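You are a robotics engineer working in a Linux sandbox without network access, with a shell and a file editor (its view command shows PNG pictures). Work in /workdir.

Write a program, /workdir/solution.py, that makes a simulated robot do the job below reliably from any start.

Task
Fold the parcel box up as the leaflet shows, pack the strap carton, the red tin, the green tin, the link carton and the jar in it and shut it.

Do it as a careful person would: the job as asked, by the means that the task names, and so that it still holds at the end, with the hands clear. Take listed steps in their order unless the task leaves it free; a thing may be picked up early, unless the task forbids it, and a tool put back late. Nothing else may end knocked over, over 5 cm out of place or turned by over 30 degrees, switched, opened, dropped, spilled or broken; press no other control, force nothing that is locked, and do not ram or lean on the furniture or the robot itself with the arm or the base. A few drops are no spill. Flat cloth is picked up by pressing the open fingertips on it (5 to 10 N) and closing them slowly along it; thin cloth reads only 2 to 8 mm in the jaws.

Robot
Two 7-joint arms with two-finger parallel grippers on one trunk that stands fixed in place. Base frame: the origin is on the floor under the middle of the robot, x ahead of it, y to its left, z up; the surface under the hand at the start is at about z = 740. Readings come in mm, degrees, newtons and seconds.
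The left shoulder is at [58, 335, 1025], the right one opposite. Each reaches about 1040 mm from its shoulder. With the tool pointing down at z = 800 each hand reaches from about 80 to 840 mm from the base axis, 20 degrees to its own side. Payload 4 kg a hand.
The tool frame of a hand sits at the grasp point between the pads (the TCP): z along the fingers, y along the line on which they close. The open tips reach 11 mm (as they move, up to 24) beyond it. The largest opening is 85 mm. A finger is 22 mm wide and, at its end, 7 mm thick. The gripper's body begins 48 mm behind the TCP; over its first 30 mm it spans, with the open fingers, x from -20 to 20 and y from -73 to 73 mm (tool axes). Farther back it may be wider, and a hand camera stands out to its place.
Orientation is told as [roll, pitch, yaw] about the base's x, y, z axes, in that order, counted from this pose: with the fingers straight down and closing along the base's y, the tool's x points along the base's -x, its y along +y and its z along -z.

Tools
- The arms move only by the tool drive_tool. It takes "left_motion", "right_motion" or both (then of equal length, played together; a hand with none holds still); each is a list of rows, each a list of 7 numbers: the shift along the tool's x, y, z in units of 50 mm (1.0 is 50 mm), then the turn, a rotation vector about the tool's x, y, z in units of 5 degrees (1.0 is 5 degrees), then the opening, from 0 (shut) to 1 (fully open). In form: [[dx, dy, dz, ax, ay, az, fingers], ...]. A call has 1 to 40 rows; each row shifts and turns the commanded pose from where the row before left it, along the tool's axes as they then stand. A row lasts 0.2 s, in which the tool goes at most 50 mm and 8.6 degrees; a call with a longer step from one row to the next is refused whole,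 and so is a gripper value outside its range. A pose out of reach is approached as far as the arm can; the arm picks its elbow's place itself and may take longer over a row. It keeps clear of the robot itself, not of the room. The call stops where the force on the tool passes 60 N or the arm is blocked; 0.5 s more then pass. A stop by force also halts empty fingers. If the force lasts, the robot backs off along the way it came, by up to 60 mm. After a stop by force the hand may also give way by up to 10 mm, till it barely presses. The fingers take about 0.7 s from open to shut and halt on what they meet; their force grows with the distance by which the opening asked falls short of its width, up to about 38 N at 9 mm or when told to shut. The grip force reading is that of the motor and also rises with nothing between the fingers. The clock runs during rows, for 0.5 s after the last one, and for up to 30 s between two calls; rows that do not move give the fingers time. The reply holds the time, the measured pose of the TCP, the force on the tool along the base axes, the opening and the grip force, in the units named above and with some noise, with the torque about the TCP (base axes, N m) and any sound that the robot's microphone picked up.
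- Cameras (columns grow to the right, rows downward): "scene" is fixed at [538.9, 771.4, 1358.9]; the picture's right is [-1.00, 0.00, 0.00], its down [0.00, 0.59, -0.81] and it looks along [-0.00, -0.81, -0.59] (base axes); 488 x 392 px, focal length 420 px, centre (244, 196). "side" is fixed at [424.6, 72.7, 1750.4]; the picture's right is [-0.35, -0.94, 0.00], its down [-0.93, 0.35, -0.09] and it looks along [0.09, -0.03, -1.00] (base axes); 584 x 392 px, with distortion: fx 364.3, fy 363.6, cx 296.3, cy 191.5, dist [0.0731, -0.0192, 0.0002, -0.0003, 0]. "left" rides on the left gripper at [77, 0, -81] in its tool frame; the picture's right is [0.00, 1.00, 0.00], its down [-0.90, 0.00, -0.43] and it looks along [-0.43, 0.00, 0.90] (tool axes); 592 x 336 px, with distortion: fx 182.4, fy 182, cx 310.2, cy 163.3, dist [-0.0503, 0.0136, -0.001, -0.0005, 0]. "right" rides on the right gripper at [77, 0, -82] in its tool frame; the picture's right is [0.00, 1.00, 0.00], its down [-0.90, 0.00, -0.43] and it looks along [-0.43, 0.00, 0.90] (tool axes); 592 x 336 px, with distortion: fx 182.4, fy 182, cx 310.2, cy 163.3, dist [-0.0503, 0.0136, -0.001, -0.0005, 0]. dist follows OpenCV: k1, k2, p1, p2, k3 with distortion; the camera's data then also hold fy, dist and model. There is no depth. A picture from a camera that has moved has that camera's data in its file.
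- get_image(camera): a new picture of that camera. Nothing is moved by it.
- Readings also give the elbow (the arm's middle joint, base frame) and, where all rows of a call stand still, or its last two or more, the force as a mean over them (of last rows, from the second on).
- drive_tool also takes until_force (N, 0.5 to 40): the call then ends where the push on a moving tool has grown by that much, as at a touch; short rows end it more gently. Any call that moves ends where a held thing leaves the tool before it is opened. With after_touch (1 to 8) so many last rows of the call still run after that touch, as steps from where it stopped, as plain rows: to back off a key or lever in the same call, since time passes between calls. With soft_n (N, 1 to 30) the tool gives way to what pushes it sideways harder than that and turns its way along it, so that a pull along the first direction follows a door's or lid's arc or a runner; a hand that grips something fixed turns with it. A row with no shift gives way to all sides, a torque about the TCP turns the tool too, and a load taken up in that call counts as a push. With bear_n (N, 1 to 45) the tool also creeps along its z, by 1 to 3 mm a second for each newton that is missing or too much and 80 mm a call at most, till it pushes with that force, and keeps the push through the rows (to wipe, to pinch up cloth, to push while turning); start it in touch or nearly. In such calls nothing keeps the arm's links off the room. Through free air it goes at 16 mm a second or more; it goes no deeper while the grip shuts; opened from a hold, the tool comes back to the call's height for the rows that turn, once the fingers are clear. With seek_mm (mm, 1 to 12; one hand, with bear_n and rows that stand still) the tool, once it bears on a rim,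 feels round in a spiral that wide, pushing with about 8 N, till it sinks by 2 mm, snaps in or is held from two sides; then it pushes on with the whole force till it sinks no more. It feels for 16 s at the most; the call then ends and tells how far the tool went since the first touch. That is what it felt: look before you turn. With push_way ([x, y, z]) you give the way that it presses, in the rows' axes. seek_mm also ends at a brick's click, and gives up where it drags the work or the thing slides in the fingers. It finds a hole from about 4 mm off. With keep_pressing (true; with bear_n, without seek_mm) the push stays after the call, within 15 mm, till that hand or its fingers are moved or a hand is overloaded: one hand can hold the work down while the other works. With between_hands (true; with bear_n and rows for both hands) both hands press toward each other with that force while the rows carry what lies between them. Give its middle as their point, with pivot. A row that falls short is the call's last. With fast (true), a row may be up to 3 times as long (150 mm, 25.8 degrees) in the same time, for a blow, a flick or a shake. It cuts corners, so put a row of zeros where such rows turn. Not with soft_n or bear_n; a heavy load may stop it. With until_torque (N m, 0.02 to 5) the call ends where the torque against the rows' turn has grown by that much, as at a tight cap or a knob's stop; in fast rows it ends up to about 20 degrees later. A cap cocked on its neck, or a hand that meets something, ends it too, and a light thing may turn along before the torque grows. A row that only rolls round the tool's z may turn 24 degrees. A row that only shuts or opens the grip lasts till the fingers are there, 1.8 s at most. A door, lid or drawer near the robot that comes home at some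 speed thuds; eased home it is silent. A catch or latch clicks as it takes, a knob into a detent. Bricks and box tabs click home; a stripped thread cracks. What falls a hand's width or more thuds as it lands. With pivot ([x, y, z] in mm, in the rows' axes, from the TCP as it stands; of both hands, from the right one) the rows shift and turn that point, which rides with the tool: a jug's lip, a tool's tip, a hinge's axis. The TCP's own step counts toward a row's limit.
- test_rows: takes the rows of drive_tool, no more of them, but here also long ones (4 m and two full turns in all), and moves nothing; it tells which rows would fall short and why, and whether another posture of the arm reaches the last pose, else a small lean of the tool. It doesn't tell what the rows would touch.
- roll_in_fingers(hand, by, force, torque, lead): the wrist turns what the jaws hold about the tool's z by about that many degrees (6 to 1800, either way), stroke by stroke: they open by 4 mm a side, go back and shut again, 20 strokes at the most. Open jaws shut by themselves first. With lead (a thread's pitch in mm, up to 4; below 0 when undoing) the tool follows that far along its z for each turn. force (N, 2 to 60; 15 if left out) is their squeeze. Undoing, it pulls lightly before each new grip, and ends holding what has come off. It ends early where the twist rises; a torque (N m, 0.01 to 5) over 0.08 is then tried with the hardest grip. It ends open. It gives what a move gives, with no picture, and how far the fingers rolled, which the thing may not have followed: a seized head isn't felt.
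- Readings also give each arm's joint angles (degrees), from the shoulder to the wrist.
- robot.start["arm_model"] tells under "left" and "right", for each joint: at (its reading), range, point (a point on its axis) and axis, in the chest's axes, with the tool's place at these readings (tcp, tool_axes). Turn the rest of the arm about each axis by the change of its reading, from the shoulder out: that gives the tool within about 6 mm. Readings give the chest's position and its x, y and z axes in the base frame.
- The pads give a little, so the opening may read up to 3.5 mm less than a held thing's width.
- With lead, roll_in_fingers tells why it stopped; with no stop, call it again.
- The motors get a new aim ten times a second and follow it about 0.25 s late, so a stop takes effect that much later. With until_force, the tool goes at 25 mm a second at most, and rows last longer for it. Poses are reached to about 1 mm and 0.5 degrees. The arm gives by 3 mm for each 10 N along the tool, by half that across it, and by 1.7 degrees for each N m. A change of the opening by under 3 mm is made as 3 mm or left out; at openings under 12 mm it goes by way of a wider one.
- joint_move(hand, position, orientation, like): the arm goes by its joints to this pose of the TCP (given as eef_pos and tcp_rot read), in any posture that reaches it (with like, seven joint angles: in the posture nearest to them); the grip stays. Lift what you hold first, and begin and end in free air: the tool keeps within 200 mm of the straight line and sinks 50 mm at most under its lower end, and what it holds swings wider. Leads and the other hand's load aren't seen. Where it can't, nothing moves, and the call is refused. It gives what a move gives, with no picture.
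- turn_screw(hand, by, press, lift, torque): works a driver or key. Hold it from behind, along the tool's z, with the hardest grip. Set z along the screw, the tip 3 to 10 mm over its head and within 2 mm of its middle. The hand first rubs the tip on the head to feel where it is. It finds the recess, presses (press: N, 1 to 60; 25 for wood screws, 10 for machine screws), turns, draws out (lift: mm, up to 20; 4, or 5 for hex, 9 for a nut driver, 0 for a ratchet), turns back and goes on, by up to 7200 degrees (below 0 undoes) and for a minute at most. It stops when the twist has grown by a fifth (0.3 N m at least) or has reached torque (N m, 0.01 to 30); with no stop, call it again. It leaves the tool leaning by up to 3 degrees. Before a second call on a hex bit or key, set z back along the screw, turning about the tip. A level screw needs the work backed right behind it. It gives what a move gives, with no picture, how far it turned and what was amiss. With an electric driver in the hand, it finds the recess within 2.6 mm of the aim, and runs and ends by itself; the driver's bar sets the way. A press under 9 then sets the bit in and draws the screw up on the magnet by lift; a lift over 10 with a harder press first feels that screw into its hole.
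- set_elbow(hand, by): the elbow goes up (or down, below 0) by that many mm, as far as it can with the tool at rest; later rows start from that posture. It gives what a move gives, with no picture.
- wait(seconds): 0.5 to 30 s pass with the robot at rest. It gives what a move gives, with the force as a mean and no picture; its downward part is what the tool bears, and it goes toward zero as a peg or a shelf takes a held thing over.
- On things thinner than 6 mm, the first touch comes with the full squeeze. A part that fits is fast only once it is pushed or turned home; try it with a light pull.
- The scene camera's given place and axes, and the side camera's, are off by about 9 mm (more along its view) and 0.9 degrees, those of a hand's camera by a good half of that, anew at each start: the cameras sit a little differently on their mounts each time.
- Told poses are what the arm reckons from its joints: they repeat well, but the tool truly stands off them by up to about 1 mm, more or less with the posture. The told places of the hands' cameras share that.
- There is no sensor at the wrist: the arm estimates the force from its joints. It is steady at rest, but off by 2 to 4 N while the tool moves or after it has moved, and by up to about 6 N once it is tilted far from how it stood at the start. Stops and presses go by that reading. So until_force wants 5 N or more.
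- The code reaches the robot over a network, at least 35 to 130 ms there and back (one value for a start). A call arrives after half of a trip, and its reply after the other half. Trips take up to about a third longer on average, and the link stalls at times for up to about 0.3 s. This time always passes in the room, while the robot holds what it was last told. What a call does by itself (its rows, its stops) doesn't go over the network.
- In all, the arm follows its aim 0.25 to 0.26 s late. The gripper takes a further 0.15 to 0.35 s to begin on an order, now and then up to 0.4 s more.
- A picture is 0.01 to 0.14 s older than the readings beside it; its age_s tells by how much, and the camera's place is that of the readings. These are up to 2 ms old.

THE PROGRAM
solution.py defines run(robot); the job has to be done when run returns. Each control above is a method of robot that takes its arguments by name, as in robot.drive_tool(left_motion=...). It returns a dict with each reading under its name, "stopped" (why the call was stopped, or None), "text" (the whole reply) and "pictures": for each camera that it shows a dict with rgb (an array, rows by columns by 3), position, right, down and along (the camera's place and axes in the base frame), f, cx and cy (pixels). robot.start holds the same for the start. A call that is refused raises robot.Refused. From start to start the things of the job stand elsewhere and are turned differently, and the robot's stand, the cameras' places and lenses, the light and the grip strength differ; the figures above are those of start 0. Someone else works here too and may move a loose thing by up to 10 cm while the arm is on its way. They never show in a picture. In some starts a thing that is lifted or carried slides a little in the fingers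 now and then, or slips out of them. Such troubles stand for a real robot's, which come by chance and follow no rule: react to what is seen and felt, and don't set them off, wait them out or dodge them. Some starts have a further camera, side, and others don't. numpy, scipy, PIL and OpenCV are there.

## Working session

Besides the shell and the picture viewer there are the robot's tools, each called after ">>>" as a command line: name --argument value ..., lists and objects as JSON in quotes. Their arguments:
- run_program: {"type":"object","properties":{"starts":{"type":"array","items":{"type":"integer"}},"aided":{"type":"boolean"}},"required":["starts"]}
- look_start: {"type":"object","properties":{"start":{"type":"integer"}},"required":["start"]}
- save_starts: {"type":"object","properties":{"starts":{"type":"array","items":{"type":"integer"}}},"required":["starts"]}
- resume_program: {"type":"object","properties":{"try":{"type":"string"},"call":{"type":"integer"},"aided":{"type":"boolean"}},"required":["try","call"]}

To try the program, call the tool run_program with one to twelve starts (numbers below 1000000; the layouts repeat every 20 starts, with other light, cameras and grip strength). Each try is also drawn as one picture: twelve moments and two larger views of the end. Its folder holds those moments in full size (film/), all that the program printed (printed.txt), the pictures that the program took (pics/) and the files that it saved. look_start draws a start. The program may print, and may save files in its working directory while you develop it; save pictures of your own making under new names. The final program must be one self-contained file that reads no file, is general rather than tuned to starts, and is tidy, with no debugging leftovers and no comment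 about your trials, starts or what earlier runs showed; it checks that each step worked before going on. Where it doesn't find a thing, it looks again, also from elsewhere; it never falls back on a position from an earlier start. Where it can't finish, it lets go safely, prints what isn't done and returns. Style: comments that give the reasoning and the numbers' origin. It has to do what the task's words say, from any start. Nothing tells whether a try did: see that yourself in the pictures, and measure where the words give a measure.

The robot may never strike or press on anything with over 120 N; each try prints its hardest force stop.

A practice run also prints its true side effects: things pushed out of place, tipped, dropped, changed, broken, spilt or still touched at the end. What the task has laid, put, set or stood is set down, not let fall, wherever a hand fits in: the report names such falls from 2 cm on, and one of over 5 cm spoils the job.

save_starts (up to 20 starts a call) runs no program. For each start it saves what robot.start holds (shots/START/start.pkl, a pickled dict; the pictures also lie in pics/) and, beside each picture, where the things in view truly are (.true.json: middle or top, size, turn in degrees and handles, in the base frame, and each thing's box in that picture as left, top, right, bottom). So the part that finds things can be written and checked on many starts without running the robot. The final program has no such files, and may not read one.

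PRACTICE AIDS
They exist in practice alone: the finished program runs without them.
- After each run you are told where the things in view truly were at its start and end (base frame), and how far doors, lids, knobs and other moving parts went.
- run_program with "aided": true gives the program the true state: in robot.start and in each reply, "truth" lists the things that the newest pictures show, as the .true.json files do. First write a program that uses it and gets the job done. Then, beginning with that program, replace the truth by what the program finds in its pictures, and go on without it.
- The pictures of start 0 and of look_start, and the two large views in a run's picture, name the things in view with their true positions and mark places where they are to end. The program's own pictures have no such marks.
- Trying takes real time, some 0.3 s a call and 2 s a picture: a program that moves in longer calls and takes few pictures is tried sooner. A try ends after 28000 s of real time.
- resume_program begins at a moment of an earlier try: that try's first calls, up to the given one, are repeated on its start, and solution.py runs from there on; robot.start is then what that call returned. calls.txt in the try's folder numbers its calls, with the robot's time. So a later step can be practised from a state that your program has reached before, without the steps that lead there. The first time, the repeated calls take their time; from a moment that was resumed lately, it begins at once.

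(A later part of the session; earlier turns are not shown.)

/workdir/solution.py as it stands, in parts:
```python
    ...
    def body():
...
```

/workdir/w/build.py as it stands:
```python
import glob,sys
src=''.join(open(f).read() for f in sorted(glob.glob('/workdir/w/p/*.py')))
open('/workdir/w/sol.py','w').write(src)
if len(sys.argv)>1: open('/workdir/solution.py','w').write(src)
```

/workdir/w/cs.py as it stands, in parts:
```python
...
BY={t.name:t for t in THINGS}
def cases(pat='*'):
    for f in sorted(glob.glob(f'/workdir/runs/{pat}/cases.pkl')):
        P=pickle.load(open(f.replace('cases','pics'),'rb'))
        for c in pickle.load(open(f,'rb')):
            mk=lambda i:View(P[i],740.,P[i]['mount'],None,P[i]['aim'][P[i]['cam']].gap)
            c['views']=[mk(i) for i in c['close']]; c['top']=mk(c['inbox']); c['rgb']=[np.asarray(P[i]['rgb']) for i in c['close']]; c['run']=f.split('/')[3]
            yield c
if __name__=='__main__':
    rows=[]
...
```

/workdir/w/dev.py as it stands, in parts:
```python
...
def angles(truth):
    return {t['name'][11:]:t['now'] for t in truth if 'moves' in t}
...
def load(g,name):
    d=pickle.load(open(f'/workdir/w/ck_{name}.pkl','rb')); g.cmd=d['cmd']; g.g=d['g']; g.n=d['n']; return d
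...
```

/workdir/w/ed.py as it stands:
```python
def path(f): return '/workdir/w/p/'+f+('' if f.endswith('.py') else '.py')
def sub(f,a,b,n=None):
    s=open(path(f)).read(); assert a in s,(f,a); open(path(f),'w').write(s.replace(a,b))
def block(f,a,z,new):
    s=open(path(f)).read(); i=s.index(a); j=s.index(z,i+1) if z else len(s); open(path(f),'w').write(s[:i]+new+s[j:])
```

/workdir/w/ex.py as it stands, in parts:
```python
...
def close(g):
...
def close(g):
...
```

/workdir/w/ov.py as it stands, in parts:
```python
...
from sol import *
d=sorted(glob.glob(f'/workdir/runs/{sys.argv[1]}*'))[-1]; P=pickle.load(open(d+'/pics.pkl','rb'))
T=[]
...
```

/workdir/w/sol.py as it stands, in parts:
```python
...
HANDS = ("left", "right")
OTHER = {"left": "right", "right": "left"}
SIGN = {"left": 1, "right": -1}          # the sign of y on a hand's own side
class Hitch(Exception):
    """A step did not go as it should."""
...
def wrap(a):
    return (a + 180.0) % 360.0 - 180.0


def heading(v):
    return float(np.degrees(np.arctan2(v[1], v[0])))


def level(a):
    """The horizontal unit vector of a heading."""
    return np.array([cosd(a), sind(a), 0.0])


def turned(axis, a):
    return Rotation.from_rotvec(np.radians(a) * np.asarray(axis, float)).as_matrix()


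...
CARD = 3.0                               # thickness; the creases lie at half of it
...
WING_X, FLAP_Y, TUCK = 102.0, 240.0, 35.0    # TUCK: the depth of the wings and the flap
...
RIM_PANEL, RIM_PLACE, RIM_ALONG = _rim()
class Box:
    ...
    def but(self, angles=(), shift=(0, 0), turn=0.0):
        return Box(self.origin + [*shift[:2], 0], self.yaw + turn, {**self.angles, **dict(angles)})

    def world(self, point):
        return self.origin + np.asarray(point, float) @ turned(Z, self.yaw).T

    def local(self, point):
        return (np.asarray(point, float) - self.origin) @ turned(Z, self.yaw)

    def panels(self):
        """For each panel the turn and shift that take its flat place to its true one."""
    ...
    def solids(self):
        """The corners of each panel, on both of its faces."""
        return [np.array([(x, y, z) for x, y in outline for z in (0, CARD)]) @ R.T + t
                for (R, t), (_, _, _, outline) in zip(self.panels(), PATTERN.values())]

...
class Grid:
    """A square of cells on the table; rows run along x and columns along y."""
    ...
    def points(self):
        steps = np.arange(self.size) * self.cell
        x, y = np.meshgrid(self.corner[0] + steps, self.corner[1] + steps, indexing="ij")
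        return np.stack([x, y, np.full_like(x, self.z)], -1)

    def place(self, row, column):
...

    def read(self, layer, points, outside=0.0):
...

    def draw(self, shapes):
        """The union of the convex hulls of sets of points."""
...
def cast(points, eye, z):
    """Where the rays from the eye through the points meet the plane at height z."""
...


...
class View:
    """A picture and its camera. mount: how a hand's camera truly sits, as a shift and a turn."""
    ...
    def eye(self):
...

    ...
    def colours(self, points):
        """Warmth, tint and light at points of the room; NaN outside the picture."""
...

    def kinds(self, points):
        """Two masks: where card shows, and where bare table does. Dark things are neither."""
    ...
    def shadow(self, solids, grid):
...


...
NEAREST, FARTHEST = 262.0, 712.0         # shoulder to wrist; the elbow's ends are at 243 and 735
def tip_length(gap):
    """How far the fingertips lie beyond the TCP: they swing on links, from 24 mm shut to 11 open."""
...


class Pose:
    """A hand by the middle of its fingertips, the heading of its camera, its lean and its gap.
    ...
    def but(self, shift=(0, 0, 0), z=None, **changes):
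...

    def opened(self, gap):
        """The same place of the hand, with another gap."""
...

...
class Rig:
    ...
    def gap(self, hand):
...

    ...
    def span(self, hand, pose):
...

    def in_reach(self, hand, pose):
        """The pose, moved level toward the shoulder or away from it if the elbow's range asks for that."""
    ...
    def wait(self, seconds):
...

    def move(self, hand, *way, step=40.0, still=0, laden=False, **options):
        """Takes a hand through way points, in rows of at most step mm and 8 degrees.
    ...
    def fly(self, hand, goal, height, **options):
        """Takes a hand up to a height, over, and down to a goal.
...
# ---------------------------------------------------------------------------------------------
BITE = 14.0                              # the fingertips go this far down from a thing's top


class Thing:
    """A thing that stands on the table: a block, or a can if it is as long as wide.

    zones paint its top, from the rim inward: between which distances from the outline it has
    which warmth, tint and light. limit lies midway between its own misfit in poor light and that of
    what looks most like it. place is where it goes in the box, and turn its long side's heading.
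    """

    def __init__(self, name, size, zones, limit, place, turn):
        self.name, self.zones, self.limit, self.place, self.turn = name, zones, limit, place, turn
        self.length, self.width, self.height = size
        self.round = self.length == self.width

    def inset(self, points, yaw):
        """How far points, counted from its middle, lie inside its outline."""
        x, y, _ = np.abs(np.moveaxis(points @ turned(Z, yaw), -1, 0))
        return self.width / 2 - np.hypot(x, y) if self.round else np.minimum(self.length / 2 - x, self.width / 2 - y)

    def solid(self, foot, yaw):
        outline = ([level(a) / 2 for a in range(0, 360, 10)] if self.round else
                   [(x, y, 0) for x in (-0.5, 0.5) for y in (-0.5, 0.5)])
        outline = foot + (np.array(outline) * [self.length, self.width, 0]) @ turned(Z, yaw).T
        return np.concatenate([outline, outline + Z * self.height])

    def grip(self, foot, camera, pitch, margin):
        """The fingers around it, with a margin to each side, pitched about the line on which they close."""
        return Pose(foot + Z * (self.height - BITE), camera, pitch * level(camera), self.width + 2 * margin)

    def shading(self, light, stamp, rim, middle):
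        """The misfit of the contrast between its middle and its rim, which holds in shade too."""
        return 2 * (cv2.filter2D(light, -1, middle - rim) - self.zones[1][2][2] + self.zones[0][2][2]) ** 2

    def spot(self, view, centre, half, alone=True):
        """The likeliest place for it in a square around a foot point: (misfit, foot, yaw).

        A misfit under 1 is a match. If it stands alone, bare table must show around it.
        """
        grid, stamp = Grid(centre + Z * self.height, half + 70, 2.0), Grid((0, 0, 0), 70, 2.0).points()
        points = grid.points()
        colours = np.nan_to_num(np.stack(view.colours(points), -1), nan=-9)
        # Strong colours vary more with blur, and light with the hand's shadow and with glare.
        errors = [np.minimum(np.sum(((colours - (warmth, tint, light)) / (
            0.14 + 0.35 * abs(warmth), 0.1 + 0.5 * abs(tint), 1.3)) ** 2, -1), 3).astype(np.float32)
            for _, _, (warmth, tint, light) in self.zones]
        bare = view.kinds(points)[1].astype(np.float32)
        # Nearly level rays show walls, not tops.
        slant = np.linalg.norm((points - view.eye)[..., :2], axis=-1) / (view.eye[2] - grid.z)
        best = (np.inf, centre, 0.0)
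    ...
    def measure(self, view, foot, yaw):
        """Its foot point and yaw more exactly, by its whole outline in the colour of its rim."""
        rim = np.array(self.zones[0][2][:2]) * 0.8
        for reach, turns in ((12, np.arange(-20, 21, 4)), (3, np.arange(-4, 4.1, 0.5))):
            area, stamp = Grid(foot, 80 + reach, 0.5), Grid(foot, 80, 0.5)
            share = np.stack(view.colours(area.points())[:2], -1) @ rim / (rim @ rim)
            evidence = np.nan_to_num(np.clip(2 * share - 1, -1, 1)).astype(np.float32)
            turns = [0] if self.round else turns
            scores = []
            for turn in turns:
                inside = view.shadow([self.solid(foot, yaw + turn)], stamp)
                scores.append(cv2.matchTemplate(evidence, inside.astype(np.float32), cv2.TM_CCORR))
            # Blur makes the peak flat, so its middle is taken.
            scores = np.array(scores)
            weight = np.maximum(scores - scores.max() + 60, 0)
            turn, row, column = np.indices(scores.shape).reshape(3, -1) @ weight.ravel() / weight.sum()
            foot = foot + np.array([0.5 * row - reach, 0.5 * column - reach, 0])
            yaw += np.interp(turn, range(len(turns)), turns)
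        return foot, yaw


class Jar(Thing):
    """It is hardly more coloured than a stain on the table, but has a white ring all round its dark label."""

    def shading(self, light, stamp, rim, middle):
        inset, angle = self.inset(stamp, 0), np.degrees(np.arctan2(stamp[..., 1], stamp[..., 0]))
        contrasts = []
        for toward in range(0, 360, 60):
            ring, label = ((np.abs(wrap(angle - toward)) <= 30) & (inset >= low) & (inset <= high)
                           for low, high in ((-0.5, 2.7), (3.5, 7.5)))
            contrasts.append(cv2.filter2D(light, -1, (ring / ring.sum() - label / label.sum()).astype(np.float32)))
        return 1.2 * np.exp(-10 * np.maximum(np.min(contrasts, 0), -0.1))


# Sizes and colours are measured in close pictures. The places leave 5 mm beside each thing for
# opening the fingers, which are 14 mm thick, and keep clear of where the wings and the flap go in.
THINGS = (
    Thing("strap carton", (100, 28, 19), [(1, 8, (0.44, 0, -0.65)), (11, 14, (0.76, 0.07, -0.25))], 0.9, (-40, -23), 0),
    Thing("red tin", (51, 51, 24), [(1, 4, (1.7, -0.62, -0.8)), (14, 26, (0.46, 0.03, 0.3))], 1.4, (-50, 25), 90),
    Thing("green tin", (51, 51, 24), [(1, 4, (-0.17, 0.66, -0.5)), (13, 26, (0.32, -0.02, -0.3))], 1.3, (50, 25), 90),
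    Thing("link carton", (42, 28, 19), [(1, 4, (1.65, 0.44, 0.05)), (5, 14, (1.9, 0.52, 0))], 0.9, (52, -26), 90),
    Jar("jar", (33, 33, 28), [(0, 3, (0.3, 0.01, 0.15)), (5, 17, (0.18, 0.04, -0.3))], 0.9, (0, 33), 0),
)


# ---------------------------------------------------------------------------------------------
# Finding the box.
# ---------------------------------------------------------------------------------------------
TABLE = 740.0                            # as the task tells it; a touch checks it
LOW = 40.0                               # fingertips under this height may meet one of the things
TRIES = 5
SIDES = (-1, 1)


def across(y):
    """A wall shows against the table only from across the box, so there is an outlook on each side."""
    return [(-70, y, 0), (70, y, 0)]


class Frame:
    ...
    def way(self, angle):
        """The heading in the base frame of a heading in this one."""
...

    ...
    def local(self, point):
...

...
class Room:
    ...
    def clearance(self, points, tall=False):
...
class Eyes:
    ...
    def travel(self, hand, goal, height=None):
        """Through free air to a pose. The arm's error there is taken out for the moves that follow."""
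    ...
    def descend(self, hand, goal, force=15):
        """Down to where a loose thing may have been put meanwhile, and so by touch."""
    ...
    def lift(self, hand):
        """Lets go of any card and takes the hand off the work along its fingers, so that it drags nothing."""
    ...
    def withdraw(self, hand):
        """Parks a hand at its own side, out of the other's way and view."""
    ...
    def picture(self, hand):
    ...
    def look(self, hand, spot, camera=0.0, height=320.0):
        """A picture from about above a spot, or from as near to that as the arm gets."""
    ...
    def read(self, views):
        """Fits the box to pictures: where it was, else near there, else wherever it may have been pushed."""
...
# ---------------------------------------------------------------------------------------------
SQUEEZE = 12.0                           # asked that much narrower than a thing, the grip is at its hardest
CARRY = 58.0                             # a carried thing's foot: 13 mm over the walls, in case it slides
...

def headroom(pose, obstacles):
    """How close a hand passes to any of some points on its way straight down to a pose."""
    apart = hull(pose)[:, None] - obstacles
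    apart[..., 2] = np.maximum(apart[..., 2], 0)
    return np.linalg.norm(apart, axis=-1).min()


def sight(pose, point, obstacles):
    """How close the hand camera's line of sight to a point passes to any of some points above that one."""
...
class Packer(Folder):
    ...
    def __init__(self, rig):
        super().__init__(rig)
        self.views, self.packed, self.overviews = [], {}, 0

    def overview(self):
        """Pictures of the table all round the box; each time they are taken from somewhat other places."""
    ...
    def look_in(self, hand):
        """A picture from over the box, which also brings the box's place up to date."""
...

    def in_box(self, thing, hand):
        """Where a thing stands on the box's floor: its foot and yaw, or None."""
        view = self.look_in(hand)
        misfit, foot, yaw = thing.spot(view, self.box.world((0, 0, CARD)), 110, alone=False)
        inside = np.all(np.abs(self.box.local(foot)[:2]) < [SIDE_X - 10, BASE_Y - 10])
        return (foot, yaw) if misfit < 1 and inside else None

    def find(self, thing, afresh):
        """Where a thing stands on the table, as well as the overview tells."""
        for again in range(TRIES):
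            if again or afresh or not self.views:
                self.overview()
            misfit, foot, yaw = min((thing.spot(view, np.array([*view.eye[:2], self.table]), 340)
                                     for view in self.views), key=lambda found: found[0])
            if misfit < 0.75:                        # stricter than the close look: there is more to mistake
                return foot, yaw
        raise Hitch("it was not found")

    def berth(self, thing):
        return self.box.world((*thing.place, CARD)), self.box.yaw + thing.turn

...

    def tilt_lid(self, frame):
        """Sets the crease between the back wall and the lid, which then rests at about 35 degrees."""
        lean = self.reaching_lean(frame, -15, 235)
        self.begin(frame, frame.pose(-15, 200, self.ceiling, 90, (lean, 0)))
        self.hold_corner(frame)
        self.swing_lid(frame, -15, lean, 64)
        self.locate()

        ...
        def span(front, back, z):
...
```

View /workdir/w/a.png

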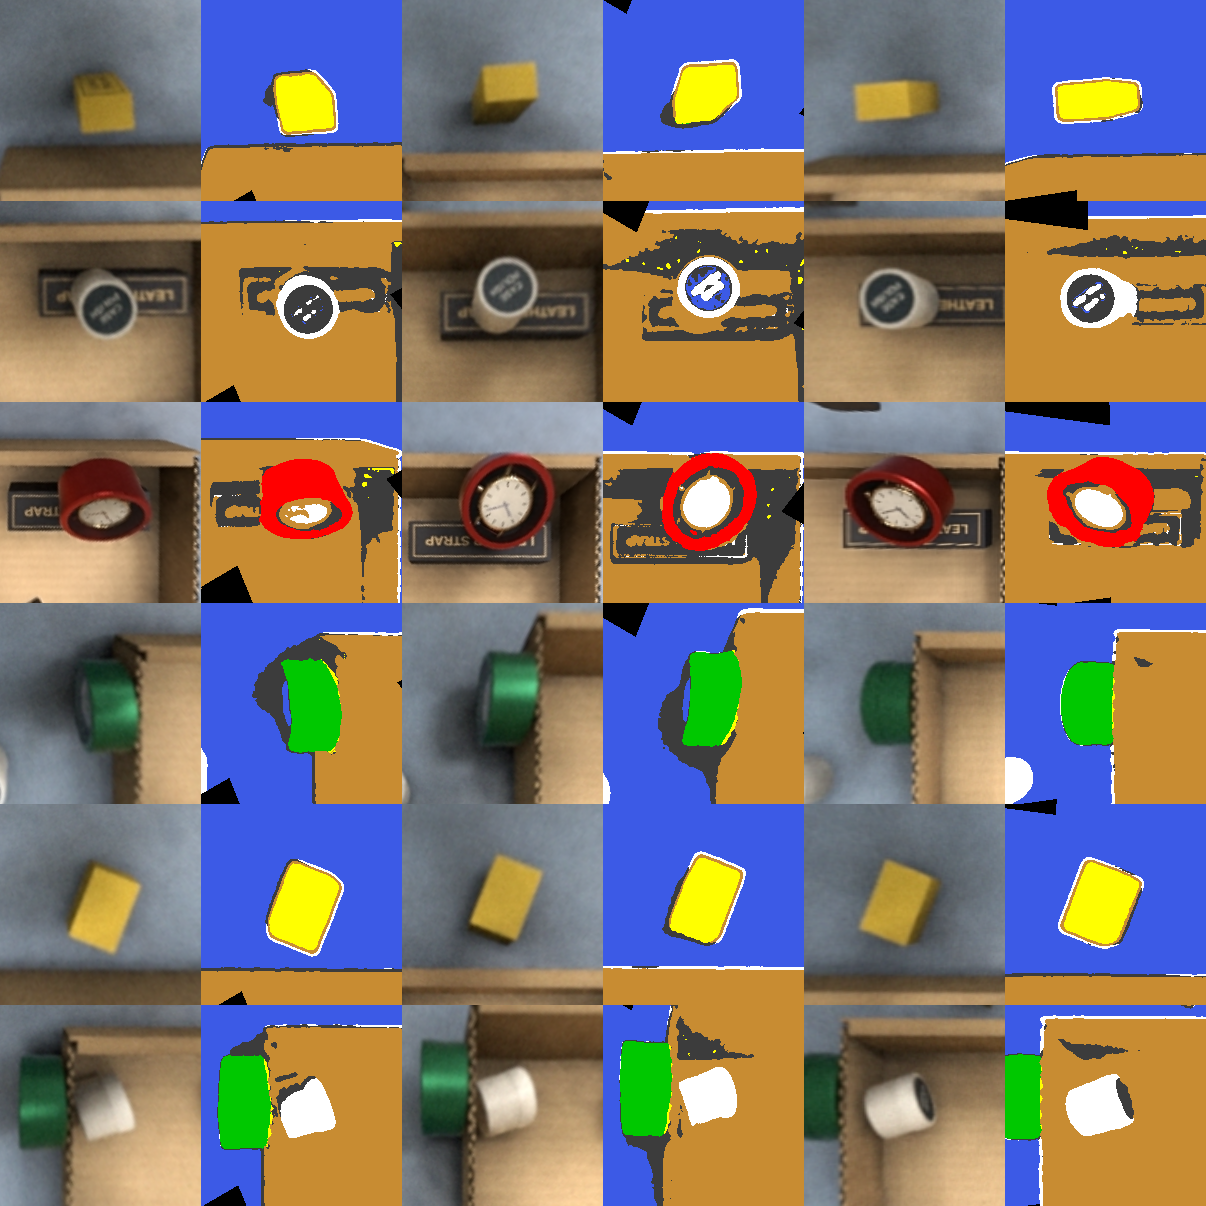

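```bash
cd /workdir/w; cat > sc.py <<'F'
from cs import *
import matplotlib; matplotlib.use('Agg'); import matplotlib.pyplot as plt
F
python3 -c "import matplotlib" 2>&1; cat > sc.py <<'F'
from cs import *
rng=np.random.default_rng(0)
S={k:[] for k in ('card','strap carton','jar','table')}
for d in sorted(glob.glob('/workdir/runs/102*')+glob.glob('/workdir/runs/087*')):
    P=pickle.load(open(d+'/pics.pkl','rb'))
    for p in P:
        T={t['name']:t for t in p['truth'] or []}
        if not p['box'] or not 30<p['box'].angles.get('back',0)<55 or 'strap carton' not in T or p['cam'] not in HANDS: continue
        v=View(p,740.,p['mount'],None,p['aim'][p['cam']].gap); b=p['box']
        if v.eye[2]>1070 or np.linalg.norm(b.local(v.eye)[:2])>130 or abs(b.local(T['strap carton']['centre'])[0])>100: continue
        g=Grid(b.origin,170,1.5); C=np.stack(v.colours(g.points()),-1); own=v.shadow(b.solids(),g); used=np.zeros_like(own)
        for th in THINGS:
            if th.name in T:
                t=T[th.name]; m=v.shadow([th.solid(np.array(t['centre'])-Z*th.height/2,t['yaw'])],g); used|=cv2.dilate(m,np.ones((7,7),np.uint8))
                if th.name in S and t['centre'][2]<765 and abs(b.local(t['centre'])[0])<100: S[th.name].append(C[cv2.erode(m,np.ones((3,3),np.uint8))>0])
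        if p['aim'][p['cam']].gap<1 or v.eye[2]>1000:
            S['card'].append(C[(cv2.erode(own,np.ones((7,7),np.uint8))>0)&(used==0)][::5]); S['table'].append(C[(cv2.dilate(own,np.ones((7,7),np.uint8))==0)&(used==0)][::5])
ims=[]
for k,a in S.items():
    a=np.concatenate(a); a=a[np.isfinite(a).all(1)]; print(k,len(a))
    H=np.histogram2d(-a[:,2],a[:,0],bins=(100,100),range=((-1,2.5),(-.4,2.1)))[0]; im=cv2.resize((np.sqrt(H/H.max())**.8*255).astype(np.uint8),(400,400),interpolation=cv2.INTER_NEAREST); im=cv2.applyColorMap(im,cv2.COLORMAP_INFERNO)
    for w in (0,.5,1,1.5): x=int((w+.4)/2.5*400); im[:,x]=(90,90,90)
    for l in (0,-1,-2): y=int((1-l)/3.5*400); im[y]=(90,90,90)
    cv2.putText(im,k,(5,15),0,.5,(255,255,255)); ims.append(im)
cv2.imwrite('a.png',np.hstack(ims))
F
python3 sc.py
```

```text
Traceback (most recent call last):
  File "<string>", line 1, in <module>
    import matplotlib
ModuleNotFoundError: No module named 'matplotlib'
card 313667
strap carton 216311
jar 6629
table 325878
```

View /workdir/w/a.png

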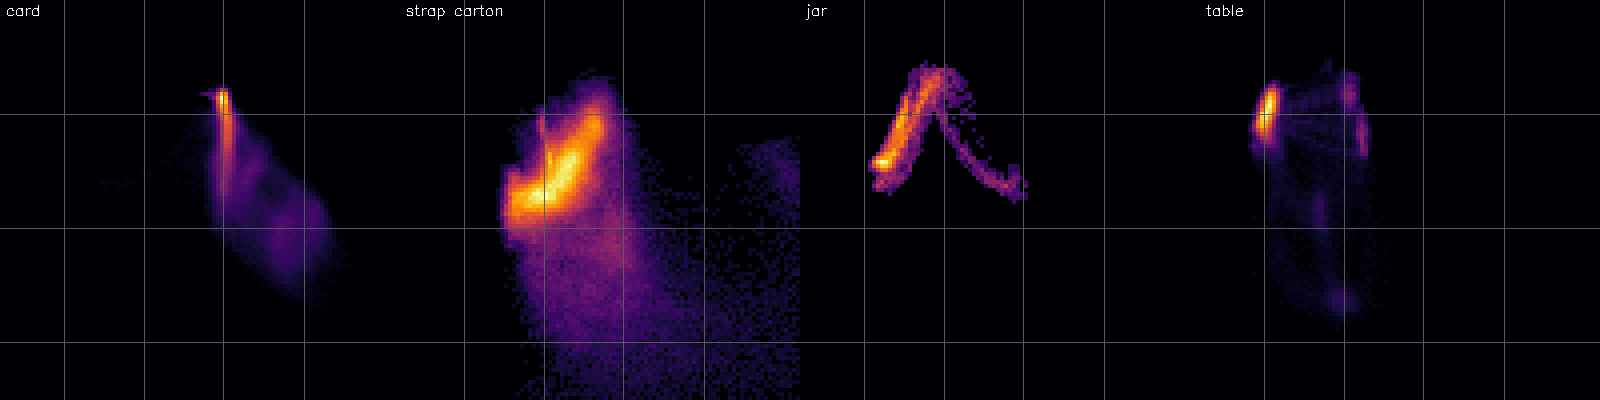

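```bash
cd /workdir/w; cat > tb.py <<'F'
from cs import *
HUE={'strap carton':((.2,.87),(-.22,.22)),'jar':((.2,.87),(-.22,.22)),'red tin':((.6,9),(-9,-.25)),'green tin':((-9,.9),(.22,9)),'link carton':((.9,9),(.25,9))}
def shows(self,view,grid,packed):
    points=grid.points(); warmth,tint,_=view.colours(points); (w0,w1),(t0,t1)=HUE[self.name]
    own=(warmth>w0)&(warmth<w1)&(tint>t0)&(tint<t1)
    card,bare=view.kinds(points)
    e=np.where(own,1.0,np.where(card|bare,-1.0,-0.2))
    if packed: e[(view.shadow(packed,grid)>0)&(np.abs(tint)<.22)]=0
    return np.where(np.isnan(warmth),0,e).astype(np.float32)
def lie(self,views,spot,box,packed):
    table=box.origin[2]
    best=(-9,)
    for z in range(10,71,10):
        grid=Grid((*spot[:2],table+z),45,1.5)
        score=cv2.GaussianBlur(sum(shows(self,v,grid,packed) for v in views),(0,0),self.width/4/1.5)
        cell=np.unravel_index(np.argmax(score),score.shape)
        best=max(best,(score[cell],z,grid.place(*cell)))
    middle=best[2]
    grid=Grid(middle,self.length*0.8+30,1.25)
    seen=[]
    for v in views:
        e=shows(self,v,grid,packed)
        walls=[s for s,(R,t) in zip(box.solids(),box.panels()) if ((v.eye-t)@R[:,2])*((middle-t)@R[:,2])<0]
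        seen.append(np.where(v.shadow(walls,grid)&(e<0),0,e))
    shape=self.solid(-Z*self.height/2,0)
    eyes=[v.eye for v in views]
    def masks(m,A): body=m+shape@A.T; return [grid.draw([cast(body,eye,grid.z)]) for eye in eyes]
    def score(m,A):
        return sum(cv2.mean(e,k)[0]*cv2.countNonZero(k) for e,k in zip(seen,masks(m,A)))-300*max(0,table-(m+shape@A.T)[:,2].min())
    rng=np.random.default_rng(0)
    tries=[(middle+Z*max(0,table-(middle+shape@A.T)[:,2].min()),A) for A in Rotation.random(300,random_state=0).as_matrix()]
    tries=[(score(*p),*p) for p in tries]
    for keep,size,n in ((12,5,60),(4,2.5,120),(1,1,300)):
        tries=sorted(tries,key=lambda t:-t[0])[:keep]
        for k in range(keep):
            for _ in range(n):
                s,m,A=tries[k]; d=rng.normal(0,size,6)*(rng.random(6)<.5)
                p=(m+d[:3],turned(d[3:],100/self.length)@A); q=score(*p)
                if q>s: tries[k]=(q,*p)
    s,m,A=tries[0]
    M=masks(m,A)
    hit=sum(((e>0)&(k>0)).sum() for e,k in zip(seen,M)); wrong=sum(((e<-.5)&(k>0)).sum() for e,k in zip(seen,M)); area=sum(k.sum() for k in M)
    left=sum(((e>0)&(cv2.dilate(k,np.ones((9,9),np.uint8))>k)).sum() for e,k in zip(seen,M))
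    return m,A,(hit/area,wrong/area,left/area,best[1]),M,seen,grid
if __name__=='__main__':
  rows=[]
  for c in cases(*sys.argv[1:]):
    th=BY[c['name']]; t=c['truth']; t0=time.time(); packed=[BY[k].solid(*v) for k,v in c['packed'].items()]
    m,A,q,M,seen,g=lie(th,c['views'],np.array(t['centre'])+[8,-6,0],c['box'],packed)
    tilt=np.degrees(np.arccos(abs(A[2,2])))
    print(c['run'],c['name'],len(M),'err',m-t['centre'],f"tilt {tilt:.0f} ({t['tilt']})",np.round(q,2).tolist(),f'{time.time()-t0:.1f}s')
    ims=[]
    for e,k in zip(seen,M):
        im=np.repeat(((e+1)*100).astype(np.uint8)[...,None],3,2); im[k>cv2.erode(k,np.ones((3,3),np.uint8))]=(0,0,255); ims.append(cv2.resize(im,(160,160)))
    rows.append(np.hstack(ims+[ims[0]*0]*(6-len(ims))))
  cv2.imwrite('a.png',np.vstack(rows))
F
python3 tb.py
```

```text
109_start57 link carton 6 err [-1.5 -1.5  0.5] tilt 90 (90) [0.84, 0.09, 0.0, 20.0] 0.3s
109_start57 jar 6 err [-0.9  0.6  1.8] tilt 7 (0) [0.24, 0.02, 0.01, 50.0] 0.4s
110_start57 red tin 6 err [-0.9  0.  -1.6] tilt 37 (34) [0.55, 0.1, 0.01, 10.0] 0.4s
110_start57 green tin 6 err [-0.4  2.3  1.6] tilt 84 (88) [0.72, 0.05, 0.01, 30.0] 0.4s
110_start57 link carton 6 err [-1.1 -0.   1.1] tilt 1 (180) [0.88, 0.07, 0.0, 10.0] 0.3s
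110_start57 jar 6 err [-0.6 -0.4  1.5] tilt 89 (88) [0.88, 0.06, 0.01, 20.0] 0.3s
```

View /workdir/w/a.png

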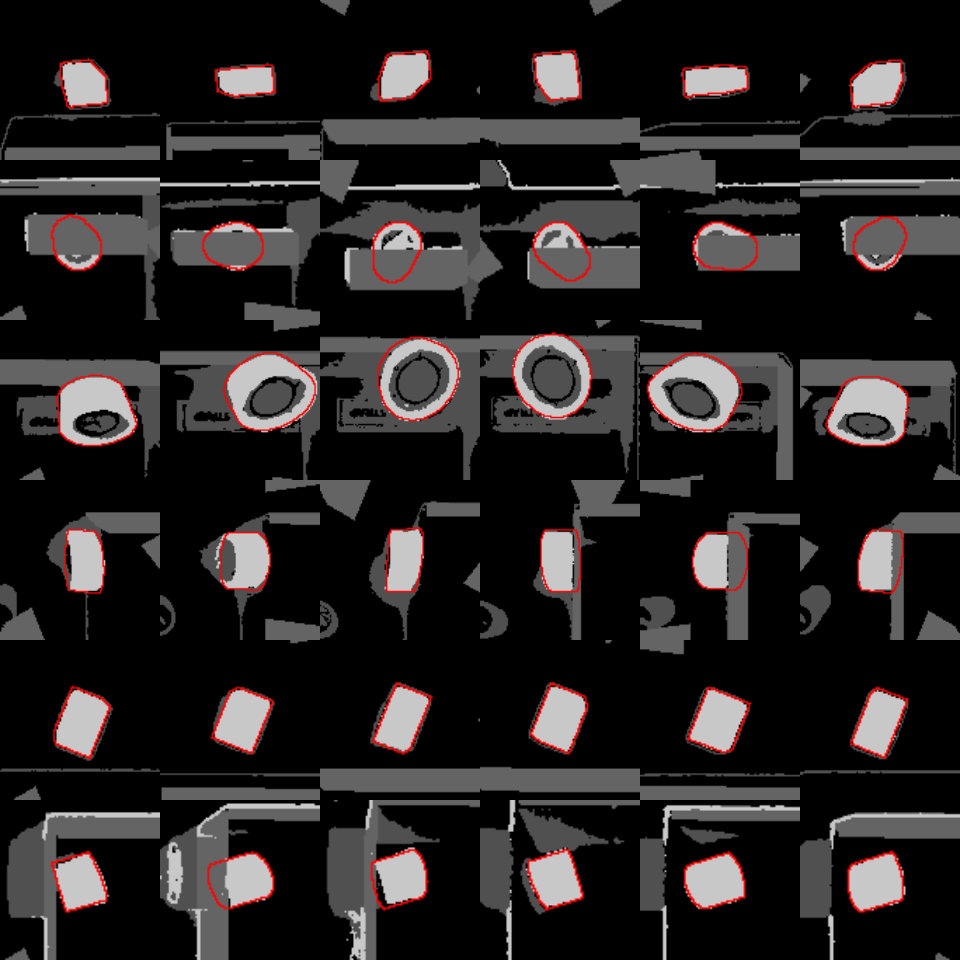

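```bash
cd /workdir/w; cp -r p p_110; python3 - <<'F'
from ed import *
block('c_things','class Thing:','    def shading(self, light, stamp, rim, middle):\n        """The misfit','''class Thing:
    """One of the things: a block, or a can if it is as long as wide.

    hue is the range of warmth and of tint of its body. zones paint its top, from the rim inward:
    between which distances from the outline it has which warmth, tint and light. limit lies midway
    between its own misfit in poor light and that of what looks most like it. place is where it goes
    in the box, and turn its long side's heading.
    """

    def __init__(self, name, size, hue, zones, limit, place, turn):
        self.name, self.hue, self.zones, self.limit, self.place, self.turn = name, hue, zones, limit, place, turn
        self.length, self.width, self.height = size
        self.round = self.length == self.width
        # Points about its middle, some 6 mm apart. For a can each layer's square is drawn in to a disc.
        cube = np.stack(np.meshgrid(*[np.linspace(-0.5, 0.5, 2 * (side // 12) + 2) for side in size]), -1).reshape(-1, 3)
        cube = cube[np.abs(cube).max(1) == 0.5]
        if self.round:
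            cube[:, :2] *= (np.abs(cube[:, :2]).max(1) / np.linalg.norm(cube[:, :2], axis=1))[:, None]
        self.skin = cube * size

    def inset(self, points, yaw):
        """How far points, counted from its middle, lie inside its outline."""
        x, y, _ = np.abs(np.moveaxis(points @ turned(Z, yaw), -1, 0))
        return self.width / 2 - np.hypot(x, y) if self.round else np.minimum(self.length / 2 - x, self.width / 2 - y)

    def solid(self, middle, axes):
        return middle + self.skin @ axes.T

    def upright(self, foot, yaw):
        """Its middle and axes when it stands."""
        return foot + Z * self.height / 2, turned(Z, yaw)

    def extent(self, axes, way):
        return np.ptp(self.skin @ axes.T @ way)

    def askew(self, axes):
        """By how many degrees it is off lying flat. A block is low enough on its side too."""
        return float(np.degrees(np.arccos(min(np.abs(axes[2, 2 if self.round else 1:]).max(), 1))))

''')
sub('c_things','view.shadow([self.solid(foot, yaw + turn)], stamp)','view.shadow([self.solid(*self.upright(foot, yaw + turn))], stamp)')
sub('c_things','''        return foot, yaw


class Jar''','''        return foot, yaw

    def evidence(self, view, grid, others):
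        """1 where its body's colour shows, and -1 where card or bare table does.

        Grey tells nothing where it may belong to one of the other things, given as solids.
        """
        points = grid.points()
        warmth, tint, _ = view.colours(points)
        (coolest, warmest), (low, high) = self.hue
        own = (warmth > coolest) & (warmth < warmest) & (tint > low) & (tint < high)
        evidence = np.where(own, 1, np.where(np.logical_or(*view.kinds(points)), -1, -0.2))
        unknown = np.isnan(warmth) | (view.shadow(others, grid) > 0) & (np.abs(tint) < GREY[1][1])
        return np.where(unknown, 0, evidence).astype(np.float32)

    def trace(self, views, spot, box, others):
        """How it lies, in whatever way, by its outline in pictures from all round a spot.

        Gives its middle and axes, or None if what is there has another shape.
        """
        table, best = box.origin[2], (-np.inf, spot)
        for z in range(10, 71, 10):                  # the pictures agree on the plane through its middle
            grid = Grid((*spot[:2], table + z), 45, 1.5)
            score = cv2.GaussianBlur(sum(self.evidence(view, grid, others) for view in views), (0, 0), self.width / 6)
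            if score.max() > best[0]:
                best = (score.max(), grid.place(*np.unravel_index(np.argmax(score), score.shape)))
        start, seen = best[1], []
        grid, eyes = Grid(start, 0.8 * self.length + 30, 1.25), [view.eye for view in views]
        for view, eye in zip(views, eyes):           # card that stands between it and the camera may hide it
            screens = [solid for solid, (R, t) in zip(box.solids(), box.panels())
                       if ((eye - t) @ R[:, 2]) * ((start - t) @ R[:, 2]) < 0]
            evidence = self.evidence(view, grid, others)
            seen.append(np.where(view.shadow(screens, grid) & (evidence < 0), 0, evidence))
        seen = np.array(seen)

        def outlines(middle, axes):
            return np.array([grid.draw([cast(self.solid(middle, axes), eye, grid.z)]) for eye in eyes])

        def rated(middle, axes):
            middle = middle + Z * max(0, table + self.extent(axes, Z) / 2 - middle[2])
            return np.sum(seen * outlines(middle, axes)), middle, axes
        # A random search: many attitudes first, then ever smaller steps from the best few.
        dice = np.random.default_rng(0)
        guesses = [rated(start, axes) for axes in Rotation.random(300, random_state=0).as_matrix()]
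        for keep, size, count in ((16, 6, 80), (4, 2.5, 150), (1, 1, 300)):
            guesses = sorted(guesses, key=lambda guess: -guess[0])[:keep]
            for k in np.repeat(range(keep), count):
                step = dice.normal(0, size, 6) * (dice.random(6) < 0.5)
                guess = rated(guesses[k][1] + step[:3], turned(step[3:], 100 / self.length) @ guesses[k][2])
                guesses[k] = max(guesses[k], guess, key=lambda guess: guess[0])
        inside = outlines(*guesses[0][1:])
        around = np.array([cv2.dilate(layer, np.ones((9, 9), np.uint8)) for layer in inside]) - inside
        right, wrong = np.sum(inside * (seen > 0)), np.sum(inside * (seen < -0.5)) + np.sum(around * (seen > 0))
        self.q = (right / inside.sum(), wrong / max(right, 1))
        return guesses[0][1:] if right > 0.15 * inside.sum() and wrong < 0.35 * right else None


class Jar''')
block('c_things','# Sizes and colours are measured',None,'''# Sizes and colours are measured in close pictures. The places leave 5 mm beside each thing for
# opening the fingers, which are 14 mm thick, and keep clear of where the wings and the flap go in.
THINGS = (
    Thing("strap carton", (100, 28, 19), GREY, [(1, 8, (0.44, 0, -0.65)), (11, 14, (0.76, 0.07, -0.25))],
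          0.9, (-40, -23), 0),
    Thing("red tin", (51, 51, 24), RED, [(1, 4, (1.7, -0.62, -0.8)), (14, 26, (0.46, 0.03, 0.3))],
          1.4, (-50, 25), 90),
    Thing("green tin", (51, 51, 24), GREEN, [(1, 4, (-0.17, 0.66, -0.5)), (13, 26, (0.32, -0.02, -0.3))],
          1.3, (50, 25), 90),
    Thing("link carton", (42, 28, 19), YELLOW, [(1, 4, (1.65, 0.44, 0.05)), (5, 14, (1.9, 0.52, 0))],
          0.9, (52, -26), 90),
    Jar("jar", (33, 33, 28), GREY, [(0, 3, (0.3, 0.01, 0.15)), (5, 17, (0.18, 0.04, -0.3))],
        0.9, (0, 33), 0),
)
''')
sub('c_things','''BITE = 14.0                              # the fingertips go this far down from a thing's top
''','''# Ranges of warmth and tint. In the box, grey takes on much of the card's warmth.
GREY, RED = ((0.2, 0.87), (-0.22, 0.22)), ((0.6, 9), (-9, -0.25))
GREEN, YELLOW = ((-9, 0.9), (0.22, 9)), ((0.9, 9), (0.25, 9))
''')

block('f_pack','SQUEEZE =','def headroom','''BITE = 14.0                              # the fingertips go this far down from a standing thing's top
SQUEEZE = 12.0                           # asked that much narrower than a thing, the grip is at its hardest
CARRY = 58.0                             # a carried thing's foot: 13 mm over the walls, in case it slides
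HOVER = 75.0                             # the fingertips' height for a close look
SNUG = 9.0                               # a thing this near to its place leaves room for the others


def astride(tip, camera, pitch, gap):
    """A hand that is pitched about the line on which its fingers close."""
    return Pose(tip, camera, pitch * level(camera), gap)


def hull(pose):
    """Points on the lowest faces of the fingers, of their links, of the gripper's body and of the camera."""
    tips = tip_length(pose.gap)
    points = [(x, s * (pose.gap / 2 + out), tips - up) for x in np.linspace(-11, 11, 5) for s in SIDES
              for out, up in ((0, 0), (6, 0), (13, 6), (24, 45))]
    points += [(x, y, -48) for x in (-20, 20) for y in np.linspace(-73, 73, 7)]
    points += [(x, y, -70) for x in (-35, 50, 75, 100) for y in (-30, 0, 30)]
    return pose.tcp + np.array(points) @ pose.axes.T


''')
sub('f_pack','''        self.views, self.packed, self.overviews = [], {}, 0
''','''        self.views, self.packed, self.overviews = [], {}, 0
        self.handled = {}                            # where the fingers last had to do with a thing
''')
block('f_pack','    def in_box(','    def find(','''    def in_box(self, thing, hand):
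        """The middle and axes of a thing that stands in its place, else None."""
        view = self.look_in(hand)
        misfit, foot, yaw = thing.spot(view, self.box.world((*thing.place, CARD)), 30, alone=False)
        return thing.upright(foot, yaw) if misfit < 1 and self.settled(thing, *thing.upright(foot, yaw)) else None

    def settled(self, thing, middle, axes):
        """Whether a thing lies flat on the box's floor, in its place."""
        x, y, z = self.box.local(middle)
        aslant = 0 if thing.round else thing.length / 2 * abs(axes[:, 0] @ level(self.box.yaw + thing.turn + 90))
        return (np.hypot(x - thing.place[0], y - thing.place[1]) < SNUG and aslant < SNUG and thing.askew(axes) < 15
                and z - thing.extent(axes, Z) / 2 < CARD + 8)

''')
block('f_pack','    def berth(','    def tilt_lid','''    def track(self, thing):
        """Looks all round the place where a thing was last handled for how it lies now, else gives None."""
        last, others = self.handled.pop(thing), list(self.packed.values())
        self.overview()
        hand = "left" if last[1] > 0 else "right"
        self.withdraw(OTHER[hand])
        grid = Grid((*last[:2], self.table + 20), 300, 2.0)
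        evidence = thing.evidence(self.look(hand, last, 0, 400), grid, others)
        # A patch of its colour and size stands out; one that has fallen seldom gets further than 100 mm.
        small, large = (cv2.GaussianBlur(evidence, (0, 0), thing.width / part) for part in (8, 2.5))
        score = small - 0.5 * large - np.linalg.norm(grid.points() - last, axis=-1) / 400
        score[self.room.inside(grid.points()) < 0] = -9
        obstacles = self.obstacles()
        for _ in range(3):
            spot = grid.place(*np.unravel_index(np.argmax(score), score.shape))
            score[np.linalg.norm(grid.points() - spot, axis=-1) < 35] = -9
            hand, views = "left" if spot[1] > 0 else "right", []
            self.withdraw(OTHER[hand])
            for camera in range(-150, 151, 60):
                pose = self.rig.in_reach(hand, Pose(spot + Z * HOVER, camera, gap=80))
                if headroom(pose, obstacles) > 12 and self.room.clearance(hull(pose), tall=True).min() > 15:
                    self.rig.fly(hand, pose, self.table + self.ceiling, still=3)
                    views.append(self.picture(hand))
            if len(views) > 1 and (lying := thing.trace(views, spot, self.box, others)):
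                return lying
        return None

    def obstacles(self):
        return np.concatenate([self.box.carry(RIM_PANEL, RIM_PLACE), *self.packed.values()])

    def berth(self, thing, flip, pitch, height, gap):
        """The hand with a thing in its place; height is that of the fingertips over the box's floor."""
        return astride(self.box.world((*thing.place, CARD + height)), self.box.yaw + thing.turn + flip, pitch, gap)

    def awkwardness(self, hand, pose, obstacles):
        """What speaks against bringing a hand down to a pose: its reach, the wrist's roll, what is in its way."""
        spans = [self.rig.span(hand, pose.but(Z * z)) for z in (0, HOVER)]
        roll = abs(wrap(pose.camera - heading(pose.wrist - self.rig.shoulder[hand])))
        fingers = pose.tip + np.outer(SIDES, pose.axes[:, 1]) * (pose.gap / 2 + 10)
        room = headroom(pose, obstacles)
        return (20 * max(0, NEAREST - min(spans), max(spans) - FARTHEST) + 0.03 * roll + max(0, roll - 140)
                + 2 * max(0, 12 - room) + 40 * max(0, 5 - room) + max(0, 14 - self.room.clearance(fingers).min()) ** 2
                + 3 * max(0, 15 - self.room.clearance(hull(pose), tall=True).min()))

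    def plan(self, thing, foot, yaw):
        """For a standing thing: the hand, the camera's heading at it, its flip in the box, and the pitch in both."""
        obstacles, height, options = self.obstacles(), thing.height - BITE, []
        for hand in HANDS:
            for pitch in (0, -7, 7, -14, 14):
                put, flip = min((self.awkwardness(hand, self.berth(thing, flip, pitch, height, thing.width + 10),
                                                  obstacles), flip) for flip in (0, 180))
                for camera in range(0, 360, 15) if thing.round else (yaw, yaw + 180):
                    grip = astride(foot + Z * height, camera, pitch, thing.width + 24)
                    hidden = 3 * max(0, 30 - sight(grip.but(z=self.table + HOVER), foot + Z * thing.height, obstacles))
                    options.append((put + self.awkwardness(hand, grip, obstacles) + hidden + 2 * abs(pitch)
                                    + 30 * (SIGN[hand] * foot[1] < 0), hand, camera, flip, pitch))
        return min(options)[1:]

    def seize(self, hand, thing, grip, width):
        """Comes down astride a thing and grips it."""
        self.handled[thing] = grip.tip
        self.descend(hand, grip, 8)
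        # Lying askew, it may turn in the grip till its narrowest side is between the fingers.
        narrowest = width if thing.round else min(width, thing.height)
        self.rig.move(hand, grip.but(gap=width).opened(narrowest - SQUEEZE), still=6)
        if not self.holds(hand) or self.rig.gap(hand) > width + 4:
            raise Hitch("the fingers missed it")

    def holds(self, hand):
        """The pads give, so the gap may read up to 3.5 mm narrower than the thing."""
        return self.rig.gap(hand) > self.rig.aim[hand].gap + SQUEEZE - 5

    def pick(self, thing, foot, yaw):
        """Grips a thing that stands on the table, after a close look. Gives the hand and how it is to be put."""
        height = thing.height - BITE
        for _ in range(TRIES):
            hand, camera, flip, pitch = self.plan(thing, foot, yaw)
            self.withdraw(OTHER[hand])
            self.lift(hand)
            self.travel(hand, astride(foot + Z * HOVER, camera, pitch, thing.width + 24))
            self.rig.wait(0.5)
            view, expected = self.picture(hand), (foot, yaw)
            misfit, foot, yaw = thing.spot(view, foot, 130)
            if misfit > 1:
                raise Hitch("it is no longer where it was")
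            foot, yaw = thing.measure(view, foot, yaw)
            turn = 0 if thing.round else wrap(2 * (yaw - expected[1])) / 2
            if np.linalg.norm(foot - expected[0]) < 12 and abs(turn) < 12:
                break
        grip = astride(foot + Z * height, camera + turn, pitch, thing.width + 24)
        self.rig.move(hand, grip.but(z=foot[2] + thing.height + 30))
        self.seize(hand, thing, grip, thing.width)
        return hand, (flip, pitch, height, thing.width), height

    def retrieve(self, thing, middle, axes):
        """Grips a thing as it lies. Pitched one way here and the other in the box, the hand turns it flat, or nearly."""
        if not thing.round:
            ways = sorted(axes.T[thing.length > 60:], key=lambda axis: abs(axis[2]))
            closings = [heading(axis) for axis in ways if abs(axis[2]) < abs(ways[0][2]) + 0.3]
        elif thing.askew(axes) > 15:
            closings = [heading(axes[:, 2]) + 90]
        else:
            closings = range(0, 180, 15)
        obstacles, pitches, options = self.obstacles(), (0, -15, 15, -30, 30), []
        for hand in HANDS:
            for camera in [closing + side for closing in closings for side in (-90, 90)]:
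                width = thing.extent(axes, level(camera + 90))
                # The fingertips go 2 mm past its middle, if need be a little to one side or less deep.
                takes = [min(((self.awkwardness(hand, grip, obstacles) + abs(aside) + 2 * up, grip)
                              for aside, up in ((0, 0), (-5, 0), (5, 0), (0, 4))
                              for grip in [astride(middle + aside * level(camera) + Z * (up - 2), camera, pitch, width + 12)]),
                             key=lambda take: take[0]) for pitch in pitches]
                for cost, grip in takes:
                    for flip in (0, 180):
                        for pitch in pitches:
                            turn = self.berth(thing, flip, pitch, 0, width).axes @ grip.axes.T
                            height = thing.extent(turn @ axes, Z) / 2 + (turn @ (grip.tip - middle))[2]
                            # Let go under about 50 degrees, each of the things falls flat by itself.
                            askew = thing.askew(turn @ axes)
                            options.append((cost + askew + 10 * max(0, askew - 40) + 0.2 * abs(pitch)
                                            + 0.2 * np.linalg.norm(grip.lean), hand, grip, (flip, pitch, height, width)))
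        options = sorted(options, key=lambda option: option[0])[:200]
        _, hand, grip, put = min(options, key=lambda option: option[0] + self.awkwardness(
            option[1], self.berth(thing, *option[3][:3], option[3][3] + 10), obstacles))
        self.withdraw(OTHER[hand])
        self.lift(hand)
        self.travel(hand, grip.but(Z * (thing.extent(axes, Z) / 2 + 25)))
        self.seize(hand, thing, grip, put[3])
        return hand, put, max(grip.tip[2] - self.table, put[2])

    def carry(self, hand, goal, hang):
        """Takes what hangs that far under the fingertips to above a pose, low and round the open lid."""
        height = self.table + CARRY + hang

        def detour(pose):
            x, y, _ = self.box.local(pose.tip)
            wide = np.copysign(max(abs(x), WING_X + 75), x)
            corners = [(x, y, 0), (wide, y, 0), (wide, 0, 0)] if y > 70 or y > 40 and abs(x) > 120 else [(x, y, 0)]
            return [Pose([*self.box.world(corner)[:2], height], pose.camera, pose.lean, pose.gap) for corner in corners]
        if self.rig.aim[hand].tip[2] < height + 10:
            out = detour(self.rig.aim[hand])
            self.rig.move(hand, out[0], step=15, laden=True)
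            self.rig.move(hand, *out, step=25, laden=True)
        back = detour(goal)[::-1]
        self.rig.fly(hand, back[0], self.rig.aim[hand].tip[2], step=25, laden=True)
        self.rig.move(hand, *back, step=25, still=3, laden=True)
        if not self.holds(hand):
            raise Hitch("it slipped out")

    def set_down(self, hand, goal):
        """Lowers a held thing till it stands, and lets go."""
        self.rig.move(hand, goal.but(z=self.rig.aim[hand].tip[2]), laden=True)
        self.rig.move(hand, goal.but(-8 * Z), step=5, until_force=7, laden=True)
        here = self.rig.pose(hand)
        # One that slid in the fingers stands early too, but by less than any thing is high.
        if here.tip[2] > goal.tip[2] + 15:
            raise Hitch("it came down on something")
        here = here.opened(self.rig.gap(hand) + 12)
        self.rig.move(hand, here, still=5)
        self.rig.move(hand, here.but(z=self.table + HOVER + 20), step=15)

    def bring(self, thing, hand, put, hang):
        """Sets a held thing in its place. If that fails with it still in the fingers, it is put back."""
        source = self.rig.aim[hand]

        def goal():
            return self.berth(thing, *put).opened(source.gap)
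        try:
            self.carry(hand, goal(), hang)
            # A picture from this close can't place the box, but it shows whether it is still there.
            box, share = self.read([self.picture(hand)])
            if share < 0.8 or np.linalg.norm(box.origin - self.box.origin) + 2 * abs(box.yaw - self.box.yaw) > 6:
                self.look_in(hand)
                self.withdraw(OTHER[hand])
                self.carry(hand, goal(), hang)
            self.set_down(hand, goal())
        except Hitch:
            if self.holds(hand):
                self.carry(hand, source, hang)
                self.set_down(hand, source)
            raise
        finally:
            self.handled[thing] = self.rig.aim[hand].tip

    def stow(self, thing, number):
        """Finds a thing, takes it to its place and looks whether it is there."""
        lying = thing in self.handled and self.track(thing)
        if not (lying and self.settled(thing, *lying)):
            hand, put, hang = self.retrieve(thing, *lying) if lying else self.pick(thing, *self.find(thing, number))
            self.bring(thing, hand, put, hang)
            lying = self.in_box(thing, hand)
        if lying:
            self.packed[thing] = thing.solid(*lying)
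        return bool(lying)

''')
F
python3 build.py; grep -n "place_for_packing\|def pack" -A3 p/f_pack.py | head -30; python3 -c "
from sol import *
for t in THINGS: print(t.name,t.skin.shape,np.ptp(t.skin,axis=0))"
```

```text
364:    def place_for_packing(self, number):
365-        """The raised lid mustn't come to hang over a thing, or close beside it."""
366-        return self.slide(540, [(x, y, 0) for x in (-120, -60, 0, 60, 120) for y in (90, 130)],
367-                          [(x, y, 0) for x in (-100, 100) for y in (-60, 90)]) or number
--
369:    def pack(self):
370-        if self.box.origin[0] > 600:                 # the front wall is on the far side, at the end of the reach
371:            self.attempt("sliding the box", self.place_for_packing)
372-        for thing in THINGS:
373-            self.attempt("packing the " + thing.name, self.stow, thing)
374-        self.attempt("shutting the lid", self.shut)
strap carton (304, 3) [100.  28.  19.]
red tin (344, 3) [50.68807047 50.68807047 24.        ]
green tin (344, 3) [50.68807047 50.68807047 24.        ]
link carton (144, 3) [42. 28. 19.]
jar (152, 3) [32.3591623 32.3591623 28.       ]
```

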